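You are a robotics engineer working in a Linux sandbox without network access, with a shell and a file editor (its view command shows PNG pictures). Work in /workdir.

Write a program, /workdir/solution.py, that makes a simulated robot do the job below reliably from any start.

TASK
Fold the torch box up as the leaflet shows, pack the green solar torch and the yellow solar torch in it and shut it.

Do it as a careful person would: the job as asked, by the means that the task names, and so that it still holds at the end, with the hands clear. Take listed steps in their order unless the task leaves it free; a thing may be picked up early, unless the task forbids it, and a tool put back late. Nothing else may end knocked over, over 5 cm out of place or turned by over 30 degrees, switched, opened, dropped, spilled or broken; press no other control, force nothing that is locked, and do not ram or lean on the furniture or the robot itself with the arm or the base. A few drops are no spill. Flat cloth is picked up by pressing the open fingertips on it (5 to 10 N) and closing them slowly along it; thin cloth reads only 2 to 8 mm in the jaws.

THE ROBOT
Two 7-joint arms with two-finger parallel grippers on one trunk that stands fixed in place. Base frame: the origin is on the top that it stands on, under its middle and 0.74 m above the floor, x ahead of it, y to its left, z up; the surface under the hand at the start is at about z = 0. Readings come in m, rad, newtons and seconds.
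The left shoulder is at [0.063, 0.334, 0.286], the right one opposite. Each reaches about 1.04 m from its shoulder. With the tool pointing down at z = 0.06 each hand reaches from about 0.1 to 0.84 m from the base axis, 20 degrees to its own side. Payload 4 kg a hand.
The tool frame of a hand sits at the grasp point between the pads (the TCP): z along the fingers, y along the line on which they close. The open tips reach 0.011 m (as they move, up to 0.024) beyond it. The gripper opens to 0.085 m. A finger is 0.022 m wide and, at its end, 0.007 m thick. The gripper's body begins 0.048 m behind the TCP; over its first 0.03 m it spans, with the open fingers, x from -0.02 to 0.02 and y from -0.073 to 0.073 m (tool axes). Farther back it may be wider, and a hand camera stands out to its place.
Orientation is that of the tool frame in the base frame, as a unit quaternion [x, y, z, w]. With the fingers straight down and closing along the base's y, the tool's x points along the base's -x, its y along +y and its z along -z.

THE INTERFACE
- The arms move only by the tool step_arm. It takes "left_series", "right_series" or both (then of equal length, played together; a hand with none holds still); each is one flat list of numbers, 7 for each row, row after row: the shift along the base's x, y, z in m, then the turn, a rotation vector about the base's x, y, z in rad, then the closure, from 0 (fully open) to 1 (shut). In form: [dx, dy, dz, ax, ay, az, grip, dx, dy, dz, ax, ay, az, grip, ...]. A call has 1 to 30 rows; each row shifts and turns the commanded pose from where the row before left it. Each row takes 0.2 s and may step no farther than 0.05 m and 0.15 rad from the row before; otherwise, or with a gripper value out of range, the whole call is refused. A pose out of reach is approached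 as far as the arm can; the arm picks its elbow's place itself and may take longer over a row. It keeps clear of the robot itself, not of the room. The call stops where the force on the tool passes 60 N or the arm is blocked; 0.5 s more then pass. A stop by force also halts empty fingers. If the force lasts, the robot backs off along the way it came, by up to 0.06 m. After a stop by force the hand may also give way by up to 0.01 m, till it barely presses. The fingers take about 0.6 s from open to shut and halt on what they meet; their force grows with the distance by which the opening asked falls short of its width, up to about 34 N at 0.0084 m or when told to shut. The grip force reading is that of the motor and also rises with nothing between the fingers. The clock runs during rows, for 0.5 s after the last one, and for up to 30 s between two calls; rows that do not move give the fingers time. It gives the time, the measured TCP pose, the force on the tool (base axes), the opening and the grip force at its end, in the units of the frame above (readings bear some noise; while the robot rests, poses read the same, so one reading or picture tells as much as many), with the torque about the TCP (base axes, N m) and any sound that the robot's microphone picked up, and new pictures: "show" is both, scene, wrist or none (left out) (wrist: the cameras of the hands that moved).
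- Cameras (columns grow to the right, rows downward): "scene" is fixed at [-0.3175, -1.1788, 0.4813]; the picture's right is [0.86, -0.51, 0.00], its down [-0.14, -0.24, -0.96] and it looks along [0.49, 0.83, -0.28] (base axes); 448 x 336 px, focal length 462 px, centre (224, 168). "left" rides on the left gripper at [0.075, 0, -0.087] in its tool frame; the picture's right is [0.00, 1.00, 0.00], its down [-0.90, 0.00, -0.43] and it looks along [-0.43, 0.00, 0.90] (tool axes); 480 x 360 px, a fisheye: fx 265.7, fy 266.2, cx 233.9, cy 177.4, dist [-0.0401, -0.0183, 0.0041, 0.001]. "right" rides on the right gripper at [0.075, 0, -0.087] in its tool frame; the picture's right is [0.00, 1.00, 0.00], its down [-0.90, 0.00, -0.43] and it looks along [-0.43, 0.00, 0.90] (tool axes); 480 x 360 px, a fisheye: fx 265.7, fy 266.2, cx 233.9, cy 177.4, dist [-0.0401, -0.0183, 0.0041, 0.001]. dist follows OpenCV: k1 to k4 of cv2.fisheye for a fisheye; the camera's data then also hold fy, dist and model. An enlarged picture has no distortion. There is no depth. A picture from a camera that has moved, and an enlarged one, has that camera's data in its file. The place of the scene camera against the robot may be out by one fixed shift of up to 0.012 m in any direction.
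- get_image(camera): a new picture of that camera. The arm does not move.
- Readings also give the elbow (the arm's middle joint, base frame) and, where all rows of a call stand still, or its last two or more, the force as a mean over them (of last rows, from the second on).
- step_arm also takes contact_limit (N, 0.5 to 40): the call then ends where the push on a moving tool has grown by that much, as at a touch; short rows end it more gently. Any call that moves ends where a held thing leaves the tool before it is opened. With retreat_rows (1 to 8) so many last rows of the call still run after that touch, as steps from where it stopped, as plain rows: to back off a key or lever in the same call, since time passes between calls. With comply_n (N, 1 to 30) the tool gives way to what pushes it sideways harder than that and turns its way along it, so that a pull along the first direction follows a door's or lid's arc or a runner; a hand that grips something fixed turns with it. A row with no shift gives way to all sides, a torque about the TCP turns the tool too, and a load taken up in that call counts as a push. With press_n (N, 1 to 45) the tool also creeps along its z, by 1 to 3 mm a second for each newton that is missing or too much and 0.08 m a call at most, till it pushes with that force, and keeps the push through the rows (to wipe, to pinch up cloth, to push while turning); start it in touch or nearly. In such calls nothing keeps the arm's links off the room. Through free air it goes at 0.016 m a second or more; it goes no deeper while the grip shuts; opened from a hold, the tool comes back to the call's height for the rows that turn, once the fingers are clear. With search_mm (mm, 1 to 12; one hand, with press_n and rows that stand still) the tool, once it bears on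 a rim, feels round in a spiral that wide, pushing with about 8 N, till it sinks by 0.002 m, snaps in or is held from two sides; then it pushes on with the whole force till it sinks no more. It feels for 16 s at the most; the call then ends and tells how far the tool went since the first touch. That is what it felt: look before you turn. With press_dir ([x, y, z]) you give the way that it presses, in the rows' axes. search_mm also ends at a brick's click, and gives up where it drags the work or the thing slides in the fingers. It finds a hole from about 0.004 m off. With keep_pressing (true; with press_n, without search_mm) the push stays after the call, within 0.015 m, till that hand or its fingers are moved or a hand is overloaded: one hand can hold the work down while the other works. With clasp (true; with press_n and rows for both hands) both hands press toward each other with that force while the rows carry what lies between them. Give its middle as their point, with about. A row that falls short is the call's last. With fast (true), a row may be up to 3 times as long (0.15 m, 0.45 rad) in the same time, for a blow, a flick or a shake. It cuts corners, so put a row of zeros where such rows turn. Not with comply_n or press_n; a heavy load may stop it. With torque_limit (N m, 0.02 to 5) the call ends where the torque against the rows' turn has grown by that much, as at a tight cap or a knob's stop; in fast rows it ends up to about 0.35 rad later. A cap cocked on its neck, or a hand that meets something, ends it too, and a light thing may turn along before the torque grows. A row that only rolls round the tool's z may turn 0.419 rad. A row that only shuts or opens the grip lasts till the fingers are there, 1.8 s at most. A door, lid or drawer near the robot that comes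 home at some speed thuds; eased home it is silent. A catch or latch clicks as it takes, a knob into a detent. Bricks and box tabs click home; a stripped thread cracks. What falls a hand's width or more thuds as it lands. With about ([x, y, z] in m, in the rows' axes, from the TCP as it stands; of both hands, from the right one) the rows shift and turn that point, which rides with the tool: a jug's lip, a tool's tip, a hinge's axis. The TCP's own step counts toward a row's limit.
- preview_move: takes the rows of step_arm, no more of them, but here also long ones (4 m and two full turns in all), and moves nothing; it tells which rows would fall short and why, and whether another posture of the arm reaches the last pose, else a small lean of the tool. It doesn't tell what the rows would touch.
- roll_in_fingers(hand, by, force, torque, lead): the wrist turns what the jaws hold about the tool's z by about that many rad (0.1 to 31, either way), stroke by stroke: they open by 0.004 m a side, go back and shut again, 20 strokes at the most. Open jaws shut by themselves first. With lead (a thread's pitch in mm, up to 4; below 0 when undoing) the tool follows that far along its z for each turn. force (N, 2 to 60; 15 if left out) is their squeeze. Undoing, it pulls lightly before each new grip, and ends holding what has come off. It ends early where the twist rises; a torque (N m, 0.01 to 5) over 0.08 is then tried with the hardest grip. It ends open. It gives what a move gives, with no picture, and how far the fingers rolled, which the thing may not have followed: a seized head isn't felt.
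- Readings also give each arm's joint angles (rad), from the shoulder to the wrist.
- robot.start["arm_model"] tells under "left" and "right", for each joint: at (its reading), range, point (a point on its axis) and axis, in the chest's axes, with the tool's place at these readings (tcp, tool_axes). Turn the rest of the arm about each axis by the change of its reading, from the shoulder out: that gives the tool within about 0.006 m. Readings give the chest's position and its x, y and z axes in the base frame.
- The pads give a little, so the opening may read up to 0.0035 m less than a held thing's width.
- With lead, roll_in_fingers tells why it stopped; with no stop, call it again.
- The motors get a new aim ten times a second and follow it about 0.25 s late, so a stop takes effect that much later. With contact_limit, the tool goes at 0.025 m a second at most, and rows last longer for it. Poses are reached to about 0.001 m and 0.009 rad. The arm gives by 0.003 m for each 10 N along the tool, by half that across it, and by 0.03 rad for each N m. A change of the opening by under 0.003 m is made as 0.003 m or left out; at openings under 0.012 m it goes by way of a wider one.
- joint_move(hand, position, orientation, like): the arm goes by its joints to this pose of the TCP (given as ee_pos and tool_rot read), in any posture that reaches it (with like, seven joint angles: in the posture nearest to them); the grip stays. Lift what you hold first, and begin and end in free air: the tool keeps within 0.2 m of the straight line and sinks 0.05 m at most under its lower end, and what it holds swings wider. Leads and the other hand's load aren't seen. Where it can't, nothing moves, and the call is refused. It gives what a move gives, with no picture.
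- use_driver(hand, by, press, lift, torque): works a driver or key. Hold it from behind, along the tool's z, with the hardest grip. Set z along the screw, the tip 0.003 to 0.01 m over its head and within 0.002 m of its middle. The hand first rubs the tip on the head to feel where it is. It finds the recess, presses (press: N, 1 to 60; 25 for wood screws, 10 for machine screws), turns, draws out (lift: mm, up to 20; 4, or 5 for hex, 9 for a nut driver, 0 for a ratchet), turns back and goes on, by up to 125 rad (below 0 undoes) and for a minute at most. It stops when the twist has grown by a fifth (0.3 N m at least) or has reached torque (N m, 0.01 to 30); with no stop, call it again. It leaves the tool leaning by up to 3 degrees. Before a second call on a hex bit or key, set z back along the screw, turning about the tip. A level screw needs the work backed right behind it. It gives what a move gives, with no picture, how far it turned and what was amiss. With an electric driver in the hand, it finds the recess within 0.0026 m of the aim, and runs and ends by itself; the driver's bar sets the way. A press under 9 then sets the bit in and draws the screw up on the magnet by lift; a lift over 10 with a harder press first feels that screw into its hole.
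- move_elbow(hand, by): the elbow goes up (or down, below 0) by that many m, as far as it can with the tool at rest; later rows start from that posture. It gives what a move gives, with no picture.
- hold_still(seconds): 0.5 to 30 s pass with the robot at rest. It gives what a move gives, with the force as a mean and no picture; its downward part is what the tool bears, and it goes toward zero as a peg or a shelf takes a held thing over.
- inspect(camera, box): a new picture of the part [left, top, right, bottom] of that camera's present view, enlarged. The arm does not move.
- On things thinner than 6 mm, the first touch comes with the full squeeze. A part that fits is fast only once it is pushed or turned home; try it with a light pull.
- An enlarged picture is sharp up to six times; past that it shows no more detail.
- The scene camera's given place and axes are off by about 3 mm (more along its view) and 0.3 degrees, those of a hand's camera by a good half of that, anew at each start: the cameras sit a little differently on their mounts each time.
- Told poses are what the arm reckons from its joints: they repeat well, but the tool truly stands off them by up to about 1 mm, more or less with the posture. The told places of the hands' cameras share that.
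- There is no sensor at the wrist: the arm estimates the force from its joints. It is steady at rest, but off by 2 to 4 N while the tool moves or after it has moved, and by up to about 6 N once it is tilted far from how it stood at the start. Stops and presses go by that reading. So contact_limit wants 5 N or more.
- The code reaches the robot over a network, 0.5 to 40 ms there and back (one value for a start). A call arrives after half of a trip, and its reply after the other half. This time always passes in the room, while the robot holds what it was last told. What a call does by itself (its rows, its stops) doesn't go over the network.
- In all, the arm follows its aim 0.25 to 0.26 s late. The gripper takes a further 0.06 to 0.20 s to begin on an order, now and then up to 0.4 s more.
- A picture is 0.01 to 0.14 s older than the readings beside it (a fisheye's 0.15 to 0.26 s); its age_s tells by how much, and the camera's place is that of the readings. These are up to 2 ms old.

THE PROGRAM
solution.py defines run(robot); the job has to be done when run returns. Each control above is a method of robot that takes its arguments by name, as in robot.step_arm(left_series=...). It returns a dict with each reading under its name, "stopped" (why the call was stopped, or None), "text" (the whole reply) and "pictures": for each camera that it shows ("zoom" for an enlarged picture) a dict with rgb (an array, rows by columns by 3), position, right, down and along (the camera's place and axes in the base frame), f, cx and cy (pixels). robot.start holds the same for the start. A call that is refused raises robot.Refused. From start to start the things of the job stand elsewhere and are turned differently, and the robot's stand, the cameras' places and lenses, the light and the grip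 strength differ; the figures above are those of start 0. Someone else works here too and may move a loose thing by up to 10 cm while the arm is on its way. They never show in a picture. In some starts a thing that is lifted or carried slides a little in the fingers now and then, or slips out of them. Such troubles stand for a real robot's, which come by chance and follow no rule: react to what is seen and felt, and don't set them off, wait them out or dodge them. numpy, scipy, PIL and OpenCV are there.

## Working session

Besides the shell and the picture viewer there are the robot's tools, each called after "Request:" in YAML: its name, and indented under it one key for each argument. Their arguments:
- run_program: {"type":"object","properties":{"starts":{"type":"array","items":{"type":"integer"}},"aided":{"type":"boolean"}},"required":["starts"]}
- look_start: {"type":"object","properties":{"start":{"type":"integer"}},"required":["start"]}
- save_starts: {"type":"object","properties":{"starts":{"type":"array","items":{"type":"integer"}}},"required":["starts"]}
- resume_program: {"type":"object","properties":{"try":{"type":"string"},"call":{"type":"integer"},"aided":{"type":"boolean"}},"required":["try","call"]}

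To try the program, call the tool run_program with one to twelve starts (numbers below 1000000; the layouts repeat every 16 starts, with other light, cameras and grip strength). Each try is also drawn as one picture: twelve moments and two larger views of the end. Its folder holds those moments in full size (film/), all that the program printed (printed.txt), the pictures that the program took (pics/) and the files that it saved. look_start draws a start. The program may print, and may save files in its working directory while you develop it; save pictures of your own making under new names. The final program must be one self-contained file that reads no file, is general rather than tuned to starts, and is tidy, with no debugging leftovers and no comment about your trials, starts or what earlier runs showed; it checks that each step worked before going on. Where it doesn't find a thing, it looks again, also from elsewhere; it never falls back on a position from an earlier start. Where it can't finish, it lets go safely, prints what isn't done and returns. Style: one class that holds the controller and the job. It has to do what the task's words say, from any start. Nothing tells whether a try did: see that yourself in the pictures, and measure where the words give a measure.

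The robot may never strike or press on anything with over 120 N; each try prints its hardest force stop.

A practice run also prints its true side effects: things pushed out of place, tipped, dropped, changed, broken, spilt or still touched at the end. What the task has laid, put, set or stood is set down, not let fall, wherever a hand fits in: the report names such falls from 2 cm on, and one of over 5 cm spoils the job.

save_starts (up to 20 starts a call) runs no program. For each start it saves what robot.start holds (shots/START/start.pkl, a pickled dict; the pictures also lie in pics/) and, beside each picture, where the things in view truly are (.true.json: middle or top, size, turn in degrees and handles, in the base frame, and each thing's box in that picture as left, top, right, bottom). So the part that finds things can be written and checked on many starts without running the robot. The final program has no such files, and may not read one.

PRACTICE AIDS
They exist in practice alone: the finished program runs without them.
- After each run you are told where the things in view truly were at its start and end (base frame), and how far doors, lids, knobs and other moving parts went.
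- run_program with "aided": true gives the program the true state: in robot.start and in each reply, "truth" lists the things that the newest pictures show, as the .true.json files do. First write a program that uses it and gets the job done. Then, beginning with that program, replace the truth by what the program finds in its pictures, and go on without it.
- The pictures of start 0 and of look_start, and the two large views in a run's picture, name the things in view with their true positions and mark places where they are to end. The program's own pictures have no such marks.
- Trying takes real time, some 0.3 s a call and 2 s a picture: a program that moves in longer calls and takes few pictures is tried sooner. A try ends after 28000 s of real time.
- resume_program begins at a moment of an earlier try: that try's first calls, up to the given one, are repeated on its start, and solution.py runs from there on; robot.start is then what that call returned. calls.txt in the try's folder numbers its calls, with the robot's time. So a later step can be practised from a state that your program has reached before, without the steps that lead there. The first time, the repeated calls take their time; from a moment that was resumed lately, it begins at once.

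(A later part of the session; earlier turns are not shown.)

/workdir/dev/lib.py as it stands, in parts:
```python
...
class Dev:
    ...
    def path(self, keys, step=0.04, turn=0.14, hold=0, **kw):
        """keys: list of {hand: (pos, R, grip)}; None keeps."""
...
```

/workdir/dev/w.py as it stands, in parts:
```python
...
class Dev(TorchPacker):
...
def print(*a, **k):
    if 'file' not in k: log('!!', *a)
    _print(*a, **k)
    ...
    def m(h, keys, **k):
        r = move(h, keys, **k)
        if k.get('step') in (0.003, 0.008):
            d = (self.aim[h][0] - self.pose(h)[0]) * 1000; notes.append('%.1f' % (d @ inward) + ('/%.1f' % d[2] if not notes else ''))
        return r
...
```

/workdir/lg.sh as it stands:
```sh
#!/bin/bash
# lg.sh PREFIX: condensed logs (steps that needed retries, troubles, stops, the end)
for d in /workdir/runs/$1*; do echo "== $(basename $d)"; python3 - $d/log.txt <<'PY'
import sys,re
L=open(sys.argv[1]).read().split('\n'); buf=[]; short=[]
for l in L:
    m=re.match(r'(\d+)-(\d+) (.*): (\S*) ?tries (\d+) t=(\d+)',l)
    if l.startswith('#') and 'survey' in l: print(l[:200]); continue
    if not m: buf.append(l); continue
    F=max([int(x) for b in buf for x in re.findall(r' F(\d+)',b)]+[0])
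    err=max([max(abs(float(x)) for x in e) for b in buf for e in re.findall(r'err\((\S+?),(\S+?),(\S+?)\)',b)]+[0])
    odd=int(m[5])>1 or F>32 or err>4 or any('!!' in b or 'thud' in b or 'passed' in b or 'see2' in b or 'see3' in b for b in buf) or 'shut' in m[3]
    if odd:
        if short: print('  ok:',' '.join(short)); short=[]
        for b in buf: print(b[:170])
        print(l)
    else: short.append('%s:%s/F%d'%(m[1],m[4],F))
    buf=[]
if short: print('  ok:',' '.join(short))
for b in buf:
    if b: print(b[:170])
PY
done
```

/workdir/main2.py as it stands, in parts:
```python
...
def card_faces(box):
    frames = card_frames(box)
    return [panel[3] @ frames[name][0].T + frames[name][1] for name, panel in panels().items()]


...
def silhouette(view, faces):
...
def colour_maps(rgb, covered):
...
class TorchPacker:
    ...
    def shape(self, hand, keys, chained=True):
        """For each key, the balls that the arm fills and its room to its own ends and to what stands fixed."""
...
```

Request:
run_program:
  starts: [260,263,264,270,257,269]

```text
start 260: the program ran to its end; ended at 1330 s after 609 calls; force stops 0; side effects: none; picture: runs/123_start260/film.png
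truly, at the start (base frame, m): torch box middle [0.114, 0.154, 0.001], turned 173.0 degrees; green solar torch middle [0.236, -0.257, 0.024], turned 97.0 degrees; torch box inside top [0.114, 0.153, 0.002], turned 173.0 degrees; yellow solar torch middle [0.209, 0.522, 0.024], turned 64.0 degrees; torch box left back ear middle [0.236, 0.029, 0.001], turned to 0.0 degrees (shut 90.0, open 0.0); torch box left side middle [0.25, 0.137, 0.001], turned to 0.0 degrees (shut 90.0, open 0.0); torch box left lid wing middle [0.211, -0.091, 0.001], turned to 0.0 degrees (shut 90.0, open 0.0); torch box left front ear middle [0.263, 0.245, 0.001], turned to -0.0 degrees (shut 90.0, open 0.0); torch box back wall middle [0.1, 0.039, 0.001], turned to -0.0 degrees (shut 90.0, open 0.0); torch box lid middle [0.087, -0.071, 0.001], turned to 0.0 degrees (shut 90.0, open 0.0); torch box front wall middle [0.129, 0.268, 0.001], turned to -0.0 degrees (shut 90.0, open 0.0); torch box lid flap middle [0.073, -0.178, 0.001], turned to -0.0 degrees (shut 90.0, open 0.0); torch box wall top middle [0.133, 0.303, 0.001], turned to -0.0 degrees (shut 90.0, open 0.0)
truly, at the end (base frame, m): solar lid middle [0.117, -0.6, 0.005], turned 90.0 degrees; mirror cone middle [-0.013, -0.6, 0.009], turned 90.0 degrees; lantern globe middle [-0.013, -0.72, 0.03], turned 90.0 degrees; lantern foot middle [0.037, -0.86, 0.02], turned 90.0 degrees; torch box wall top middle [0.246, 0.231, 0.067], turned to 86.3 degrees (shut 90.0, open 0.0); torch box inner wall middle [0.246, 0.228, 0.035], turned to 93.1 degrees (shut 90.0, open 0.0)
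truly, parts that move: torch box left back ear turns from 90 (shut) to 0 (open) degrees: 0 at the start, -59.5 to 152.7 on the way, 89.6 at the end; torch box left side turns from 90 (shut) to 0 (open) degrees: 0 at the start, 0 to 158.1 on the way, 90.2 at the end; torch box left lid wing turns from 90 (shut) to 0 (open) degrees: 0 at the start, 0 to 157 on the way, 92 at the end; torch box left front ear turns from 90 (shut) to 0 (open) degrees: -0 at the start, -59.6 to 153.2 on the way, 89.6 at the end; torch box back wall turns from 90 (shut) to 0 (open) degrees: -0 at the start, -1.3 to 90.4 on the way, 88.2 at the end; torch box lid turns from 90 (shut) to 0 (open) degrees: 0 at the start, -1.6 to 92.3 on the way, 92.3 at the end; torch box front wall turns from 90 (shut) to 0 (open) degrees: -0 at the start, -2.7 to 90.4 on the way, 89.6 at the end; torch box lid flap turns from 90 (shut) to 0 (open) degrees: -0 at the start, -0 to 96.2 on the way, 87.7 at the end
The box is folded, packed and shut.

start 263: the program ran to its end; ended at 1435 s after 665 calls; force stops 0; side effects: none; picture: runs/123_start263/film.png
truly, at the start (base frame, m): torch box middle [0.097, -0.155, 0.001], turned -177.0 degrees; green solar torch middle [0.186, -0.618, 0.024], turned 62.0 degrees; torch box inside top [0.097, -0.156, 0.002], turned -177.0 degrees; yellow solar torch middle [0.03, 0.169, 0.024], turned 95.0 degrees; torch box left front ear middle [0.228, -0.039, 0.001], turned to -0.0 degrees (shut 90.0, open 0.0); torch box left side middle [0.234, -0.148, 0.001], turned to 0.0 degrees (shut 90.0, open 0.0); solar lid middle [0.067, -0.95, 0.005], turned 90.0 degrees; mirror cone middle [-0.063, -0.95, 0.009], turned 90.0 degrees; torch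 box wall top middle [0.091, -0.004, 0.001], turned to -0.0 degrees (shut 90.0, open 0.0); torch box front wall middle [0.092, -0.039, 0.001], turned to -0.0 degrees (shut 90.0, open 0.0); torch box left back ear middle [0.238, -0.257, 0.001], turned to 0.0 degrees (shut 90.0, open 0.0); torch box inner wall middle [0.089, 0.031, 0.001], turned to -0.0 degrees (shut 90.0, open 0.0); lantern globe middle [-0.063, -1.07, 0.03], turned 90.0 degrees; torch box lid flap middle [0.113, -0.488, 0.001], turned to -0.0 degrees (shut 90.0, open 0.0)
truly, at the end (base frame, m): torch box wall top middle [0.261, 0.222, 0.067], turned to 86.6 degrees (shut 90.0, open 0.0); torch box front wall middle [0.261, 0.224, 0.034], turned to 89.6 degrees (shut 90.0, open 0.0); torch box inner wall middle [0.261, 0.219, 0.035], turned to 92.7 degrees (shut 90.0, open 0.0); torch box lid flap middle [0.261, 0.216, 0.037], turned to 87.7 degrees (shut 90.0, open 0.0)
truly, parts that move: torch box left front ear turns from 90 (shut) to 0 (open) degrees: -0 at the start, -55.9 to 154 on the way, 89.6 at the end; torch box left side turns from 90 (shut) to 0 (open) degrees: 0 at the start, 0 to 157.1 on the way, 90.6 at the end; torch box wall top turns from 90 (shut) to 0 (open) degrees: -0 at the start, -0.1 to 101.3 on the way, 86.6 at the end; torch box front wall turns from 90 (shut) to 0 (open) degrees: -0 at the start, -2.6 to 90.4 on the way, 89.6 at the end; torch box left back ear turns from 90 (shut) to 0 (open) degrees: 0 at the start, -55.8 to 152.8 on the way, 89.6 at the end; torch box inner wall turns from 90 (shut) to 0 (open) degrees: -0 at the start, -0.4 to 106.6 on the way, 92.7 at the end; torch box lid flap turns from 90 (shut) to 0 (open) degrees: -0 at the start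, -0 to 97.6 on the way, 87.7 at the end; torch box left lid wing turns from 90 (shut) to 0 (open) degrees: 0 at the start, 0 to 157.3 on the way, 92.5 at the end
The box is folded, packed and shut.

start 264: the program ran to its end; ended at 2279 s after 1047 calls; force stops 0; side effects: none; picture: runs/123_start264/film.png
truly, at the start (base frame, m): torch box middle [0.0, 0.175, 0.001], turned 172.0 degrees; green solar torch middle [0.046, -0.219, 0.024], turned 100.0 degrees; torch box inside top [0.0, 0.174, 0.002], turned 172.0 degrees; yellow solar torch middle [0.043, 0.488, 0.024], turned 50.0 degrees; torch box left back ear middle [0.12, 0.048, 0.001], turned to 0.0 degrees (shut 90.0, open 0.0); torch box left side middle [0.135, 0.156, 0.001], turned to 0.0 degrees (shut 90.0, open 0.0); torch box left lid wing middle [0.092, -0.071, 0.001], turned to 0.0 degrees (shut 90.0, open 0.0); torch box left front ear middle [0.15, 0.264, 0.001], turned to -0.0 degrees (shut 90.0, open 0.0)
truly, at the end (base frame, m): solar lid middle [-0.033, -0.65, 0.005], turned 90.0 degrees
truly, parts that move: torch box left back ear turns from 90 (shut) to 0 (open) degrees: 0 at the start, -61.1 to 152.5 on the way, 89.5 at the end; torch box left side turns from 90 (shut) to 0 (open) degrees: 0 at the start, 0 to 158.5 on the way, 89.4 at the end; torch box left lid wing turns from 90 (shut) to 0 (open) degrees: 0 at the start, 0 to 156.5 on the way, 91.9 at the end; torch box left front ear turns from 90 (shut) to 0 (open) degrees: -0 at the start, -61.1 to 153.3 on the way, 89.6 at the end; torch box inner wall turns from 90 (shut) to 0 (open) degrees: -0 at the start, -0.3 to 106.2 on the way, 92.3 at the end; torch box wall top turns from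 90 (shut) to 0 (open) degrees: -0 at the start, -0 to 101.4 on the way, 87 at the end; torch box front wall turns from 90 (shut) to 0 (open) degrees: -0 at the start, -0.7 to 90.4 on the way, 89.6 at the end; torch box back wall turns from 90 (shut) to 0 (open) degrees: -0 at the start, -0.8 to 90.4 on the way, 88.2 at the end
While trying to fold the right front ear in: the right hand was short of its aim.
While trying to raise the back wall: the box does not stay where it is put.
The box is folded, packed and shut.

start 270: the program ran to its end; ended at 1750 s after 811 calls; force stops 0; side effects: none; picture: runs/123_start270/film.png
truly, at the start (base frame, m): torch box middle [0.096, -0.156, 0.001], turned 0.0 degrees; green solar torch middle [0.235, 0.358, 0.024], turned -76.0 degrees; torch box inside top [0.096, -0.155, 0.002], turned 0.0 degrees; yellow solar torch middle [0.267, -0.432, 0.024], turned -123.0 degrees; box leaflet middle [0.475, -0.033, 0.133], turned -98.0 degrees; torch box right back ear middle [0.233, -0.048, 0.001], turned to 0.0 degrees (shut 90.0, open 0.0); torch box right side middle [0.233, -0.157, 0.001], turned to -0.0 degrees (shut 90.0, open 0.0); torch box right lid wing middle [0.223, 0.074, 0.001], turned to 0.0 degrees (shut 90.0, open 0.0); torch box right front ear middle [0.232, -0.266, 0.001], turned to -0.0 degrees (shut 90.0, open 0.0); torch box back wall middle [0.097, -0.041, 0.001], turned to -0.0 degrees (shut 90.0, open 0.0)
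truly, at the end (base frame, m): torch box middle [0.23, -0.148, 0.001], turned 0.0 degrees; green solar torch middle [0.229, -0.168, 0.026], turned -90.0 degrees; torch box inside top [0.23, -0.146, 0.002], turned 0.0 degrees; yellow solar torch middle [0.231, -0.102, 0.026], turned 90.0 degrees; mirror cone middle [0.313, 0.7, 0.009], turned -90.0 degrees; solar lid middle [0.183, 0.7, 0.005], turned -90.0 degrees; lantern globe middle [0.313, 0.82, 0.03], turned -90.0 degrees; lantern foot middle [0.263, 0.96, 0.02], turned -90.0 degrees; torch box wall top middle [0.23, -0.228, 0.067], turned to 86.5 degrees (shut 90.0, open 0.0); torch box front wall middle [0.23, -0.23, 0.034], turned to 89.6 degrees (shut 90.0, open 0.0); torch box inner wall middle [0.23, -0.225, 0.035], turned to 92.9 degrees (shut 90.0, open 0.0); torch box lid flap middle [0.23, -0.221, 0.037], turned to 87.8 degrees (shut 90.0, open 0.0)
truly, parts that move: torch box right back ear turns from 90 (shut) to 0 (open) degrees: 0 at the start, -54.6 to 152.4 on the way, 89.5 at the end; torch box right side turns from 90 (shut) to 0 (open) degrees: -0 at the start, -0 to 156.8 on the way, 89.3 at the end; torch box right lid wing turns from 90 (shut) to 0 (open) degrees: 0 at the start, 0 to 157.7 on the way, 92.5 at the end; torch box right front ear turns from 90 (shut) to 0 (open) degrees: -0 at the start, -54.7 to 153.2 on the way, 89.6 at the end; torch box back wall turns from 90 (shut) to 0 (open) degrees: -0 at the start, -1.5 to 90.4 on the way, 88.2 at the end; torch box inner wall turns from 90 (shut) to 0 (open) degrees: -0 at the start, -1.3 to 108.4 on the way, 92.9 at the end; torch box wall top turns from 90 (shut) to 0 (open) degrees: -0 at the start, -1.3 to 100.8 on the way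, 86.5 at the end; torch box lid flap turns from 90 (shut) to 0 (open) degrees: -0 at the start, -0 to 97.8 on the way, 87.8 at the end
The box is folded, packed and shut.

start 257: the program ran to its end; ended at 1413 s after 648 calls; force stops 0; side effects: none; picture: runs/123_start257/film.png
truly, at the start (base frame, m): torch box middle [0.193, -0.121, 0.001], turned -166.0 degrees; green solar torch middle [0.118, -0.633, 0.024], turned 122.0 degrees; torch box inside top [0.194, -0.122, 0.002], turned -166.0 degrees; yellow solar torch middle [0.211, 0.136, 0.024], turned 68.0 degrees; torch box lid flap middle [0.277, -0.445, 0.001], turned to -0.0 degrees (shut 90.0, open 0.0); torch box left lid wing middle [0.373, -0.313, 0.001], turned to 0.0 degrees (shut 90.0, open 0.0); torch box left side middle [0.326, -0.087, 0.001], turned to 0.0 degrees (shut 90.0, open 0.0); torch box left front ear middle [0.298, 0.019, 0.001], turned to -0.0 degrees (shut 90.0, open 0.0); torch box lid middle [0.25, -0.341, 0.001], turned to -0.0 degrees (shut 90.0, open 0.0); torch box left back ear middle [0.352, -0.193, 0.001], turned to 0.0 degrees (shut 90.0, open 0.0); torch box front wall middle [0.164, -0.009, 0.001], turned to -0.0 degrees (shut 90.0, open 0.0); torch box wall top middle [0.156, 0.025, 0.001], turned to -0.0 degrees (shut 90.0, open 0.0); torch box inner wall middle [0.147, 0.059, 0.001], turned to -0.0 degrees (shut 90.0, open 0.0); torch box right lid wing middle [0.129, -0.376, 0.001], turned to 0.0 degrees (shut 90.0, open 0.0); torch box back wall middle [0.222, -0.233, 0.001], turned to -0.0 degrees (shut 90.0, open 0.0)
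truly, at the end (base frame, m): torch box wall top middle [0.248, 0.224, 0.067], turned to 87.1 degrees (shut 90.0, open 0.0); solar lid middle [0.117, -0.95, 0.005], turned 90.0 degrees; torch box front wall middle [0.248, 0.227, 0.034], turned to 89.6 degrees (shut 90.0, open 0.0); torch box inner wall middle [0.248, 0.221, 0.035], turned to 92.3 degrees (shut 90.0, open 0.0); torch box lid flap middle [0.248, 0.218, 0.037], turned to 87.6 degrees (shut 90.0, open 0.0)
truly, parts that move: torch box lid flap turns from 90 (shut) to 0 (open) degrees: -0 at the start, -0 to 96.4 on the way, 87.6 at the end; torch box left lid wing turns from 90 (shut) to 0 (open) degrees: 0 at the start, 0 to 157.3 on the way, 92.9 at the end; torch box left side turns from 90 (shut) to 0 (open) degrees: 0 at the start, 0 to 157.4 on the way, 89.9 at the end; torch box left front ear turns from 90 (shut) to 0 (open) degrees: -0 at the start, -57.1 to 153.3 on the way, 89.6 at the end; torch box lid turns from 90 (shut) to 0 (open) degrees: -0 at the start, -1.5 to 92.3 on the way, 92.3 at the end; torch box left back ear turns from 90 (shut) to 0 (open) degrees: 0 at the start, -57 to 152.3 on the way, 89.6 at the end; torch box front wall turns from 90 (shut) to 0 (open) degrees: -0 at the start, -0.9 to 90.4 on the way, 89.6 at the end; torch box wall top turns from 90 (shut) to 0 (open) degrees: -0 at the start, -0.2 to 100.4 on the way, 87.1 at the end
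While trying to shut the lid: the box is not where it was.
The box is folded, packed and shut.

start 269: the program ran to its end; ended at 1744 s after 824 calls; force stops 0; side effects: none; picture: runs/123_start269/film.png
truly, at the start (base frame, m): torch box middle [0.256, -0.193, 0.001], turned 161.0 degrees; green solar torch middle [0.195, -0.542, 0.024], turned 100.0 degrees; torch box inside top [0.255, -0.194, 0.002], turned 161.0 degrees; yellow solar torch middle [0.175, 0.198, 0.024], turned 79.0 degrees; torch box inner wall middle [0.316, -0.018, 0.001], turned to -0.0 degrees (shut 90.0, open 0.0); torch box wall top middle [0.305, -0.051, 0.001], turned to -0.0 degrees (shut 90.0, open 0.0); torch box front wall middle [0.293, -0.084, 0.001], turned to -0.0 degrees (shut 90.0, open 0.0); torch box left front ear middle [0.42, -0.134, 0.001], turned to -0.0 degrees (shut 90.0, open 0.0); torch box left side middle [0.385, -0.238, 0.001], turned to -0.0 degrees (shut 90.0, open 0.0); torch box right front ear middle [0.163, -0.045, 0.001], turned to -0.0 degrees (shut 90.0, open 0.0); torch box right side middle [0.127, -0.148, 0.001], turned to -0.0 degrees (shut 90.0, open 0.0); torch box left lid wing middle [0.299, -0.452, 0.001], turned to 0.0 degrees (shut 90.0, open 0.0); torch box left back ear middle [0.349, -0.341, 0.001], turned to 0.0 degrees (shut 90.0, open 0.0); torch box back wall middle [0.218, -0.302, 0.001], turned to -0.0 degrees (shut 90.0, open 0.0); torch box right back ear middle [0.091, -0.252, 0.001], turned to 0.0 degrees (shut 90.0, open 0.0); torch box lid flap middle [0.147, -0.509, 0.001], turned to -0.0 degrees (shut 90.0, open 0.0)
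truly, at the end (base frame, m): solar lid middle [0.167, -0.95, 0.005], turned 90.0 degrees; torch box wall top middle [0.248, 0.235, 0.067], turned to 86.5 degrees (shut 90.0, open 0.0); torch box inner wall middle [0.248, 0.232, 0.035], turned to 92.9 degrees (shut 90.0, open 0.0)
truly, parts that move: torch box inner wall turns from 90 (shut) to 0 (open) degrees: -0 at the start, -1.7 to 106.7 on the way, 92.9 at the end; torch box wall top turns from 90 (shut) to 0 (open) degrees: -0 at the start, -0.1 to 100.4 on the way, 86.5 at the end; torch box front wall turns from 90 (shut) to 0 (open) degrees: -0 at the start, -1.9 to 90.4 on the way, 89.6 at the end; torch box left front ear turns from 90 (shut) to 0 (open) degrees: -0 at the start, -57.3 to 153.3 on the way, 89.6 at the end; torch box left side turns from 90 (shut) to 0 (open) degrees: -0 at the start, -0 to 157.5 on the way, 90.2 at the end; torch box right front ear turns from 90 (shut) to 0 (open) degrees: -0 at the start, -58.1 to 152.8 on the way, 89.6 at the end; torch box right side turns from 90 (shut) to 0 (open) degrees: -0 at the start, -0 to 157.7 on the way, 89.3 at the end; torch box left lid wing turns from 90 (shut) to 0 (open) degrees: 0 at the start, 0 to 157.2 on the way, 92.1 at the end
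While trying to find the blank and the torches: the blank is not in sight.
While trying to raise the back wall: the right hand was stopped in row 19 (right hand): the held thing left the tool; the commanded pose is now the measured one.
The box is folded, packed and shut.
```

```bash
cd /workdir && ./lg.sh 123 | grep -v -e survey -e twist | cut -c1-200
```

```text
== 123_start257
  ok: 6:/F0 45:r30/F16 112:l28/F25 168:r30/F14 198:l15/F8 237:l30/F7 277:r23/F13 312:l25/F24 359:r29/F2 386:r28/F14 420:r30/F14 449:l30/F21 512:l24/F3 567:/F3
!! While trying to shut the lid: the box is not where it was.
  #617 see1 (0.249,0.143,-179.6)  ag 0.930 st 0.000 F3
  #643 see1 (0.249,0.142,-179.4) bw=90/None lid=92/None flap=88/None ag 0.948 st 0.000 F4
594-643 shut the lid: l25 tries 2 t=1400
!! The box is folded, packed and shut.
== 123_start260
  ok: 6:/F0 45:l16/F18 81:l29/F26 163:r30/F12 193:l15/F9 229:l30/F13 264:r28/F13 301:l25/F24 344:r29/F5 371:r26/F15 405:r30/F14 434:l23/F19 498:l22/F5 547:/F4
  #602 see1 (0.247,0.152,-179.6) bw=87/None lid=89/None flap=88/None ag 0.974 st 0.000 F4
573-602 shut the lid: l26 tries 1 t=1315
!! The box is folded, packed and shut.
== 123_start263
  ok: 6:/F0 45:l27/F22 97:l22/F25 157:r30/F12 184:l30/F12 247:l30/F12 302:r24/F14 340:l17/F24 384:r30/F3 412:r30/F20 468:r30/F22 507:l30/F24 543:l19/F4 600:/F3
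  #658 see1 (0.262,0.144,-179.3) bw=86/None lid=90/None flap=88/None ag 0.976 st 0.000 F5
624-658 shut the lid: l19 tries 1 t=1421
!! The box is folded, packed and shut.
== 123_start264
  ok: 6:/F0
  #60 grasp left w=44.9 [ 0.061 -0.217  0.033] None
  #88 see1 (-0.001,0.174,172.1)  ag 0.983 st 0.000 F6
  #88 push left [ -0.001   0.175 171.989] -> [  0.067   0.135 173.354]
  #102 see1 (0.066,0.151,169.7)  ag 0.984 st 0.000 F12
  !! pushed [  0.066   0.151 169.725]
   [126] pry 0.7/0.9 2.2 3.7 3.2
  #152 see1 (0.066,0.150,169.9) ls=93/None lfe=-30/None lbe=-32/None ag 0.978 st 0.000 F21
45-152 raise the left side: r29 tries 1 t=323
  ok: 152:l29/F24 213:l26/F11 298:r25/F13 363:r26/F15
   [421] right hand out of reach, approached as far as the arm can: row 3 (row 3: joint 1 at its end (1 is at the shoulder); short by 0.022 m and 0.035 rad) [('left', arr
!! While trying to fold the right front ear in: the right hand was short of its aim.
   [422] right hand out of reach, approached as far as the arm can: row 2 (row 2: joint 1 at its end (1 is at the shoulder); short by 0.021 m and 0.035 rad) [('left', arr
  #433 see1 (0.165,0.002,72.0)  ag 0.976 st 0.000 F5
  #459 torches [array([  0.163,   0.581, -90.   ]), array([  0.045,   0.486, 139.5  ])] []
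  #496 see1 (0.165,0.004,72.3) rfe=87/None ag 0.976 st 0.000 F14
414-496 fold the right front ear in: r30 tries 2 t=1086
  ok: 496:r15/F25
  #577 see1 (0.171,-0.144,23.8)  ag 0.989 st 0.000 F4
  #591 see1 (0.169,-0.145,23.4)  ag 0.988 st 0.000 F4
  #604 see1 (0.171,-0.145,23.5)  ag 0.989 st 0.000 F4
  #617 see1 (0.170,-0.144,23.5)  ag 0.987 st 0.000 F4
  #629 see1 (0.170,-0.144,23.3)  ag 0.988 st 0.000 F5
  #641 see1 (0.170,-0.144,23.6)  ag 0.987 st 0.000 F4
  #653 see1 (0.170,-0.145,23.4)  ag 0.989 st 0.000 F4
  #665 see1 (0.169,-0.145,23.4)  ag 0.987 st 0.000 F4
!! While trying to raise the back wall: the box does not stay where it is put.
  #675 see1 (0.168,-0.145,23.4)  ag 0.986 st 0.000 F4
  #695 torches [array([  0.163,   0.581, -90.4  ]), array([  0.047,   0.488, 139.5  ])] []
  #708 see1 (0.169,-0.144,23.6)  ag 0.987 st 0.000 F5
  #720 see1 (0.170,-0.144,23.8)  ag 0.986 st 0.000 F5
  #732 see1 (0.170,-0.144,23.9)  ag 0.985 st 0.000 F4
  #744 see1 (0.170,-0.146,23.8)  ag 0.985 st 0.000 F5
  #759 see1 (0.168,-0.145,23.3) floor=27/None ag 0.986 st 0.000 F9
552-759 raise the back wall: r30 tries 2 t=1638
  ok: 759:l30/F16 821:r20/F19 856:l29/F20 893:l27/F5
  #963 grasp left w=42.1 [0.054 0.48  0.029] None
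  #980 see1 (0.124,-0.146,-48.1) flap=55/None rs=91/None ag 0.976 st 0.047 F5
  #991 grasp left w=42.1 [0.068 0.621 0.029] None
  #1011 see1 (0.125,-0.146,-47.9)  ag 0.954 st 0.000 F5
947-1011 pack the second torch:  tries 2 t=2186
  #1038 see1 (0.123,-0.146,-47.7) bw=87/None lid=89/None flap=88/None ag 0.987 st 0.000 F4
1011-1038 shut the lid: l27 tries 1 t=2262
!! The box is folded, packed and shut.
== 123_start269
!! While trying to find the blank and the torches: the blank is not in sight.
6-111 find the blank and the torches:  tries 2 t=185
  ok: 111:r30/F19 181:l29/F30 214:r30/F9 300:l21/F9 358:l30/F8
   [410] pin 8N lean 25
  #451 see3 (0.284,-0.059,-179.4) rfe=87/None ag 0.932 st 0.000 F9
394-451 fold the right front ear in: r30 tries 1 t=928
  ok: 451:l25/F25
   [518] stop: stopped in row 19 (right hand): the held thing left the tool; the commanded pose is now the measured one
!! While trying to raise the back wall: the right hand was stopped in row 19 (right hand): the held thing left the tool; the commanded pose is now the measured one.
  #531 see1 (0.286,-0.066,-179.2)  ag 0.995 st 0.018 F3
  #545 torches [array([ 0.198, -0.679, -0.8  ]), array([ 0.36 , -0.682, 90.   ])] []
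  #564 see1 (0.287,-0.068,-179.1) floor=29/None rs=89/None ag 0.988 st 0.000 F4
498-564 raise the back wall: r30 tries 2 t=1164
  ok: 564:r30/F13 600:r30/F12 638:l25/F21 705:l22/F4 757:/F3
  #821 see1 (0.248,0.156,-179.6) bw=88/None lid=89/None flap=88/None rs=91/None ag 0.966 st 0.000 F3
785-821 shut the lid: l24 tries 1 t=1734
!! The box is folded, packed and shut.
== 123_start270
  ok: 6:/F0 45:l30/F25 119:r23/F26 213:l30/F9 242:r20/F10 294:r29/F14 333:l22/F13
  #409 see1 (0.255,0.089,0.3)  ag 0.976 st 0.000 F3
   [429] pry 2.3/-1.8 2.2 3.7 1.5
  #452 see1 (0.256,0.089,0.1)  ag 0.980 st 0.000 F22
   [481] pry 3.3/-1.6 2.7 3.3 4.7 0.8
  #505 see1 (0.256,0.088,0.1)  ag 0.976 st 0.000 F21
   [534] pry 1.1/-1.5 1.1 2.5 4.1 0.4
   [545] heard: click, click
  #556 see1 (0.256,0.087,-0.1) fw=90/None wt=90/None iw=90/None ag 0.975 st 0.000 F21
391-556 roll the front wall into its slots: r23 tries 3 t=1193
  ok: 556:l24/F6 581:l30/F15 612:l30/F18 641:r28/F22 706:r24/F3 745:/F4
  #807 see1 (0.230,-0.149,-0.1) bw=87/None lid=88/None flap=88/None ag 0.977 st 0.000 F3
776-807 shut the lid: r28 tries 1 t=1737
!! The box is folded, packed and shut.
```

```bash
cd /workdir && grep -E "see|surv" runs/123_start257/log.txt | awk '{print $1,$3,$(NF-3),$(NF-1)}' | tr '\n' ';'; echo; grep -E "see|surv" runs/123_start269/log.txt | awk '{print $1,$(NF-3),$(NF-1)}' | tr '\n' ';'; echo; ls runs/123_start257/pics/*.png | tail -6; ls runs/123_start269/pics/*.png | sed -n 4,14p; cat > /tmp/cm.py <<'EOF'
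import sys; sys.path.insert(0,'/workdir')
from main2 import *
from PIL import Image
fs=sys.argv[1:]; W=Image.new('RGB',(480*len(fs),720))
for i,f in enumerate(fs):
    rgb=np.array(Image.open(f).convert('RGB')); m=colour_maps(rgb,np.zeros(rgb.shape[:2],bool))
    v=np.zeros_like(rgb); v[m['card']>0]=(220,170,90); v[m['card']==0]=(90,90,90); v[m['torch']>0]=(255,255,0); v[m['table']>0]=(0,110,80)
    W.paste(Image.fromarray(rgb),(480*i,0)); W.paste(Image.fromarray(v),(480*i,360))
W.save('/tmp/m.png')
EOF
python3 /tmp/cm.py $(ls runs/123_start257/pics/*.png | tail -7 | sed -n '1p;2p;7p')
```

```text
#45 (0.194,-0.121,-165.3) -0.475 -0.07;#73 (0.193,-0.120,-165.5) 0.981 0.000;#112 (0.193,-0.123,-165.5) 0.977 0.000;#125 (0.270,-0.062,-179.6) 0.977 0.000;#168 (0.270,-0.060,-179.4) 0.973 0.000;#198 (0.271,-0.059,-179.9) 0.973 0.000;#237 (0.273,-0.059,179.7) 0.973 0.000;#277 (0.274,-0.060,179.6) 0.980 0.000;#312 (0.277,-0.058,179.4) 0.977 0.000;#359 (0.275,-0.060,-180.3) 0.977 0.000;#386 (0.277,-0.060,180.1) 0.982 0.000;#420 (0.272,-0.058,-179.0) 0.977 0.000;#449 (0.271,-0.058,-178.8) 0.980 0.000;#475 (0.249,0.143,180.6) 0.973 0.000;#512 (0.249,0.143,-179.3) 0.975 0.000;#535 (0.249,0.142,-179.6) 0.984 0.000;#567 (0.251,0.145,-179.8) 0.965 0.000;#594 (0.249,0.145,-179.8) 0.946 0.000;#617 (0.249,0.143,-179.6) 0.930 0.000;#643 (0.249,0.142,-179.4) 0.948 0.000;
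#111 [-0.293 -0.279;#135 0.978 0.000;#181 0.984 0.000;#214 0.977 0.000;#250 0.929 0.000;#271 0.976 0.000;#300 0.978 0.000;#322 0.974 0.000;#358 0.976 0.000;#394 0.979 0.000;#451 0.932 0.000;#498 0.976 0.000;#531 0.995 0.018;#564 0.988 0.000;#600 0.983 0.000;#638 0.976 0.000;#665 0.981 0.000;#705 0.985 0.000;#725 0.981 0.000;#757 0.972 0.000;#785 0.953 0.000;#821 0.966 0.000;
runs/123_start257/pics/644_right.png
runs/123_start257/pics/651_right.png
runs/123_start257/pics/665_left.png
runs/123_start257/pics/675_left.png
runs/123_start257/pics/679_left.png
runs/123_start257/pics/702_left.png
runs/123_start269/pics/012_left.png
runs/123_start269/pics/016_left.png
runs/123_start269/pics/022_left.png
runs/123_start269/pics/026_left.png
runs/123_start269/pics/030_left.png
runs/123_start269/pics/039_right.png
runs/123_start269/pics/043_right.png
runs/123_start269/pics/049_right.png
runs/123_start269/pics/053_right.png
runs/123_start269/pics/057_right.png
runs/123_start269/pics/066_left.png
```

View /tmp/m.png

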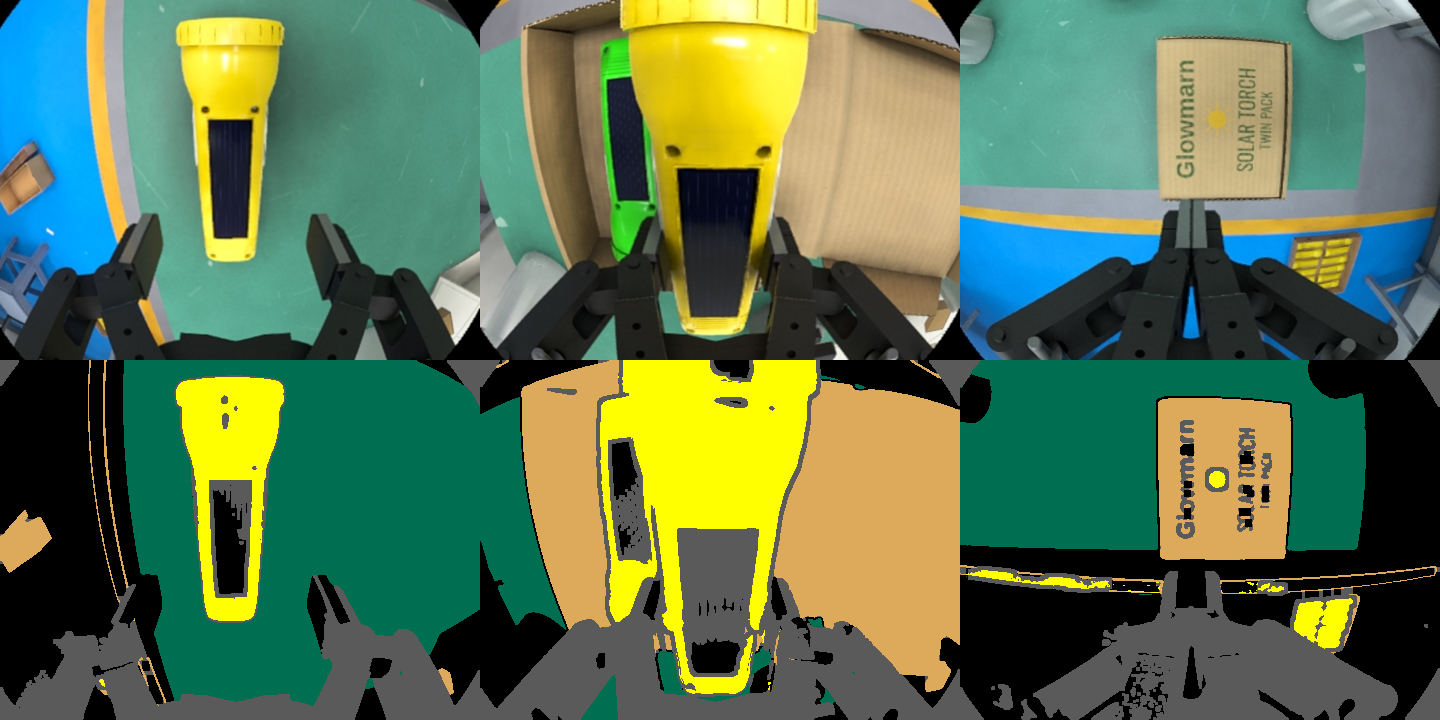

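```bash
cd /workdir && ls runs/123_start257/pics/*.png | tail -12 | tr '\n' ' '; grep -n get_image runs/123_start257/calls.txt | tail -7 | tr '\n' ' '; python3 - <<'EOF'
import glob
c=[l.split()[0] for l in open('/workdir/runs/123_start269/calls.txt') if 'get_image' in l]
p=[f for f in sorted(glob.glob('/workdir/runs/123_start269/pics/*.png')) if '000_' not in f]
print(len(c),len(p)); print([(a,b.split('/')[-1]) for a,b in zip(c,p) if a in ('250','451') or 425<int(a)<452])
EOF
python3 /tmp/cm.py runs/123_start257/pics/{675_left,679_left}.png runs/123_start269/pics/{022_left,039_right}.png
```

```text
runs/123_start257/pics/579_left.png runs/123_start257/pics/590_left.png runs/123_start257/pics/599_right.png runs/123_start257/pics/614_right.png runs/123_start257/pics/623_right.png runs/123_start257/pics/631_right.png runs/123_start257/pics/644_right.png runs/123_start257/pics/651_right.png runs/123_start257/pics/665_left.png runs/123_start257/pics/675_left.png runs/123_start257/pics/679_left.png runs/123_start257/pics/702_left.png 575:575 1219.2 s get_image 587:587 1246.2 s get_image 594:594 1258.4 s get_image 608:608 1290.1 s get_image 617:617 1317.8 s get_image 621:621 1328.8 s get_image 643:643 1399.8 s get_image 77 77
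[('250', '289_right.png'), ('434', '484_right.png'), ('437', '487_right.png'), ('451', '502_left.png')]
```

View /tmp/m.png

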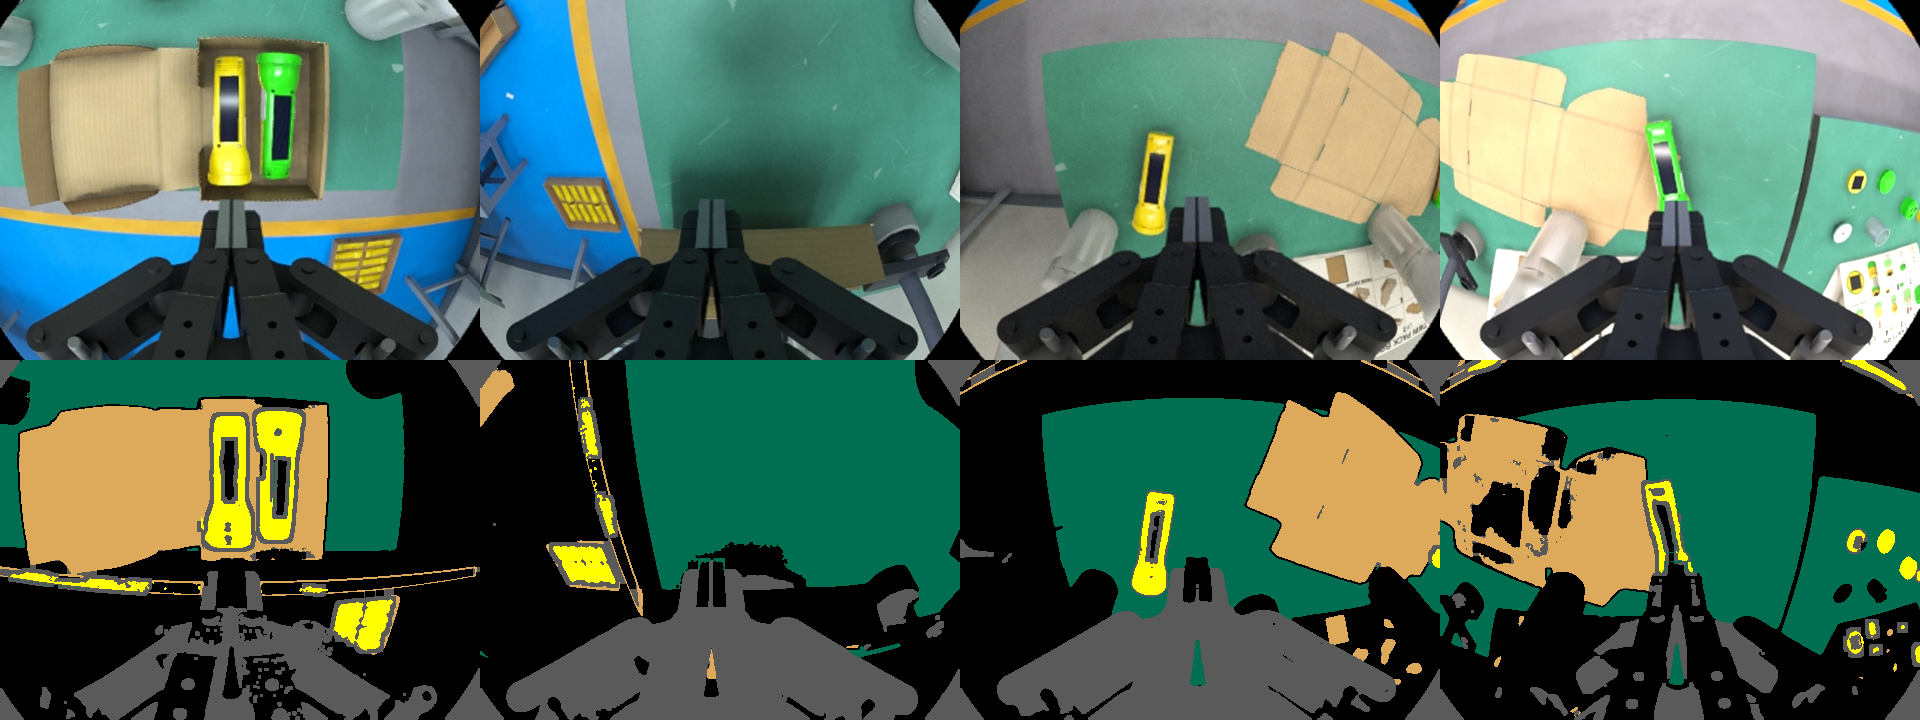

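```bash
cd /workdir && export OMP_NUM_THREADS=1 && cat > dev/cs.py <<'EOF'
import sys,glob,json,pickle,re,os; sys.path.insert(0,'/workdir')
from main2 import *
from PIL import Image
W=pickle.load(open('/workdir/dev/worlds.pkl','rb'))
def load(f):
    j=json.load(open(f[:-3]+'json')); rgb=np.array(Image.open(f).convert('RGB'))
    return dict(position=np.array(j['position']),axes=np.column_stack([j['right'],j['down'],j['along']]),centre=np.array([j['cx'],j['cy']]),focal=np.array([j['f'],j['fy']]),dist=list(j['dist']),card=np.zeros(rgb.shape[:2])),rgb
def runs():
    seen={}
    for d in sorted(glob.glob('/workdir/runs/*_start*')):
        n=int(d.split('start')[-1]); p=sorted(glob.glob(d+'/pics/*.png'))
        if int(os.path.basename(d)[:3])>=43 and len(p)>13 and int(os.path.basename(p[3])[:3])<20: seen[n]=p[3:]
    return seen
if __name__=='__main__':
    rows=[]
    for n,p in runs().items():
        for h in ('left','right'):
            px=[]
            for f in [f for f in p[:10] if h in f]:
                v,rgb=load(f); m=cv2.erode(silhouette(v,card_faces(W[n%16]['box'])),np.ones((9,9)))>0; m[190:]=0
                hsv=cv2.cvtColor(cv2.GaussianBlur(rgb.astype(np.float32)/255,(0,0),0.7),cv2.COLOR_RGB2HSV)[m]
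                hsv=hsv[(hsv[:,0]>5)&(hsv[:,0]<70)&(hsv[:,1]>0.08)&(hsv[:,1]<0.7)]
                if len(hsv)>3000: px.append(np.percentile(hsv,[10,50,90],axis=0))
            if px:
                px=np.array(px); rows.append((n,h[0],px[:,0,0].min(),px[:,2,0].max(),px[:,0,1].min(),px[:,1,1].min(),px[:,2,1].max(),px[:,1,2].min(),px[:,1,2].max()))
    print(len(rows),'n hand huelo huehi satlo satmed sathi lightlo lighthi')
    for k,s in ((2,1),(3,-1),(4,1),(6,-1),(7,1),(8,-1)):
        for r in sorted(rows,key=lambda r:s*r[k])[:5]: print(k,r[0],r[1],np.round(r[2:],2))
EOF
python3 dev/cs.py
```

```text
148 n hand huelo huehi satlo satmed sathi lightlo lighthi
2 211 r [29.51 31.15  0.45  0.46  0.47  0.9   0.95]
2 42 l [30.23 33.43  0.41  0.43  0.44  0.94  1.  ]
2 21 l [30.43 31.36  0.38  0.39  0.41  0.83  0.89]
2 263 l [31.03 33.    0.37  0.41  0.42  0.83  0.88]
2 184 l [31.17 32.65  0.34  0.36  0.37  0.86  0.91]
3 269 r [32.83 59.65  0.24  0.28  0.39  1.    1.  ]
3 257 l [43.43 46.33  0.27  0.28  0.3   0.82  0.85]
3 240 r [35.27 44.57  0.29  0.31  0.35  0.85  0.99]
3 41 l [38.58 43.57  0.3   0.32  0.34  0.89  0.98]
3 183 r [41.49 43.54  0.26  0.27  0.29  0.7   0.77]
4 269 r [32.83 59.65  0.24  0.28  0.39  1.    1.  ]
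4 232 l [31.29 33.14  0.25  0.41  0.42  0.81  0.83]
4 183 r [41.49 43.54  0.26  0.27  0.29  0.7   0.77]
4 206 l [39.   41.85  0.26  0.28  0.29  0.77  0.8 ]
4 169 r [40.22 42.39  0.26  0.27  0.29  0.8   0.88]
6 211 r [29.51 31.15  0.45  0.46  0.47  0.9   0.95]
6 260 l [32.07 33.3   0.42  0.43  0.45  0.69  0.82]
6 42 l [30.23 33.43  0.41  0.43  0.44  0.94  1.  ]
6 232 l [31.29 33.14  0.25  0.41  0.42  0.81  0.83]
6 263 l [31.03 33.    0.37  0.41  0.42  0.83  0.88]
7 263 r [37.81 39.57  0.32  0.33  0.36  0.62  0.72]
7 31 r [36.59 38.54  0.32  0.33  0.35  0.67  0.77]
7 189 l [35.09 37.09  0.33  0.34  0.35  0.68  0.75]
7 44 r [34.7  36.48  0.35  0.36  0.38  0.68  0.8 ]
7 244 l [35.27 36.9   0.35  0.36  0.38  0.69  0.74]
8 269 r [32.83 59.65  0.24  0.28  0.39  1.    1.  ]
8 41 r [34.82 42.87  0.33  0.34  0.39  0.93  1.  ]
8 218 r [33.45 43.22  0.32  0.34  0.4   0.91  1.  ]
8 257 r [36.65 42.28  0.31  0.33  0.36  0.89  1.  ]
8 42 l [30.23 33.43  0.41  0.43  0.44  0.94  1.  ]
```

```bash
cd /workdir && export OMP_NUM_THREADS=1 && cat > dev/cs2.py <<'EOF'
from cs import *
def tint(rgb):
    small=rgb[::4,::4].astype(np.float32)/255; h,s,l=cv2.cvtColor(small,cv2.COLOR_RGB2HSV).transpose(2,0,1)
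    t=small[(h>120)&(h<190)&(s>0.15)&(l>0.3)]
    return (np.median(t/t[:,1:2],axis=0),np.median(t[:,1])) if len(t)>900 else (None,None)
rows=[]
for n,p in runs().items():
    for h in ('left','right'):
        T=[];px=[]
        for i,f in enumerate(p[:60]):
            if h not in f: continue
            v,rgb=load(f); t,g=tint(rgb)
            if t is None: continue
            T.append([*t,g])
            if i<10:
                m=cv2.erode(silhouette(v,card_faces(W[n%16]['box'])),np.ones((9,9)))>0; m[190:]=0
                im=cv2.GaussianBlur(rgb.astype(np.float32)/255,(0,0),0.7)/(t/[0.56,1,0.85]).astype(np.float32)
                hsv=cv2.cvtColor(im,cv2.COLOR_RGB2HSV)[m]; hsv=hsv[(hsv[:,0]>5)&(hsv[:,0]<70)&(hsv[:,1]>0.08)&(hsv[:,1]<0.7)]
                if len(hsv)>3000: px.append(np.median(hsv,axis=0))
        if px: T=np.array(T); rows.append((n,h=='left',*np.median(T,0)[[0,2,3]],*T.std(0)[[0,2,3]],*np.median(px,0)))
R=np.array(rows); np.set_printoptions(precision=3,suppress=True,linewidth=200)
print('n hand  r b g  sd(r b g) hue sat light'); print(np.percentile(R,[0,5,50,95,100],axis=0))
print(R[np.isin(R[:,0],(269,257,211,183))])
EOF
cd dev && python3 cs2.py
```

```text
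n hand  r b g  sd(r b g) hue sat light
[[ 16.      0.      0.51    0.787   0.465   0.01    0.003   0.023  31.827   0.283   0.687]
 [ 19.35    0.      0.525   0.82    0.49    0.012   0.004   0.026  33.345   0.343   0.732]
 [170.5     0.5     0.551   0.853   0.554   0.016   0.005   0.037  35.783   0.357   0.838]
 [261.95    1.      0.584   0.886   0.611   0.022   0.007   0.048  39.434   0.372   0.933]
 [270.      1.      0.617   0.898   0.706   0.025   0.039   0.055  48.915   0.383   0.98 ]]
[[183.      1.      0.52    0.875   0.565   0.015   0.006   0.033  35.894   0.355   0.884]
 [183.      0.      0.512   0.893   0.559   0.014   0.005   0.038  35.1     0.361   0.784]
 [211.      1.      0.548   0.833   0.588   0.014   0.007   0.039  36.896   0.345   0.842]
 [211.      0.      0.617   0.787   0.537   0.018   0.006   0.031  36.233   0.353   0.82 ]
 [257.      1.      0.51    0.874   0.588   0.013   0.006   0.037  34.61    0.359   0.923]
 [257.      0.      0.547   0.855   0.61    0.012   0.004   0.048  34.517   0.362   0.965]
 [269.      1.      0.558   0.826   0.539   0.017   0.005   0.035  36.176   0.352   0.818]
 [269.      0.      0.58    0.852   0.706   0.017   0.005   0.043  48.915   0.283   0.951]]
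```

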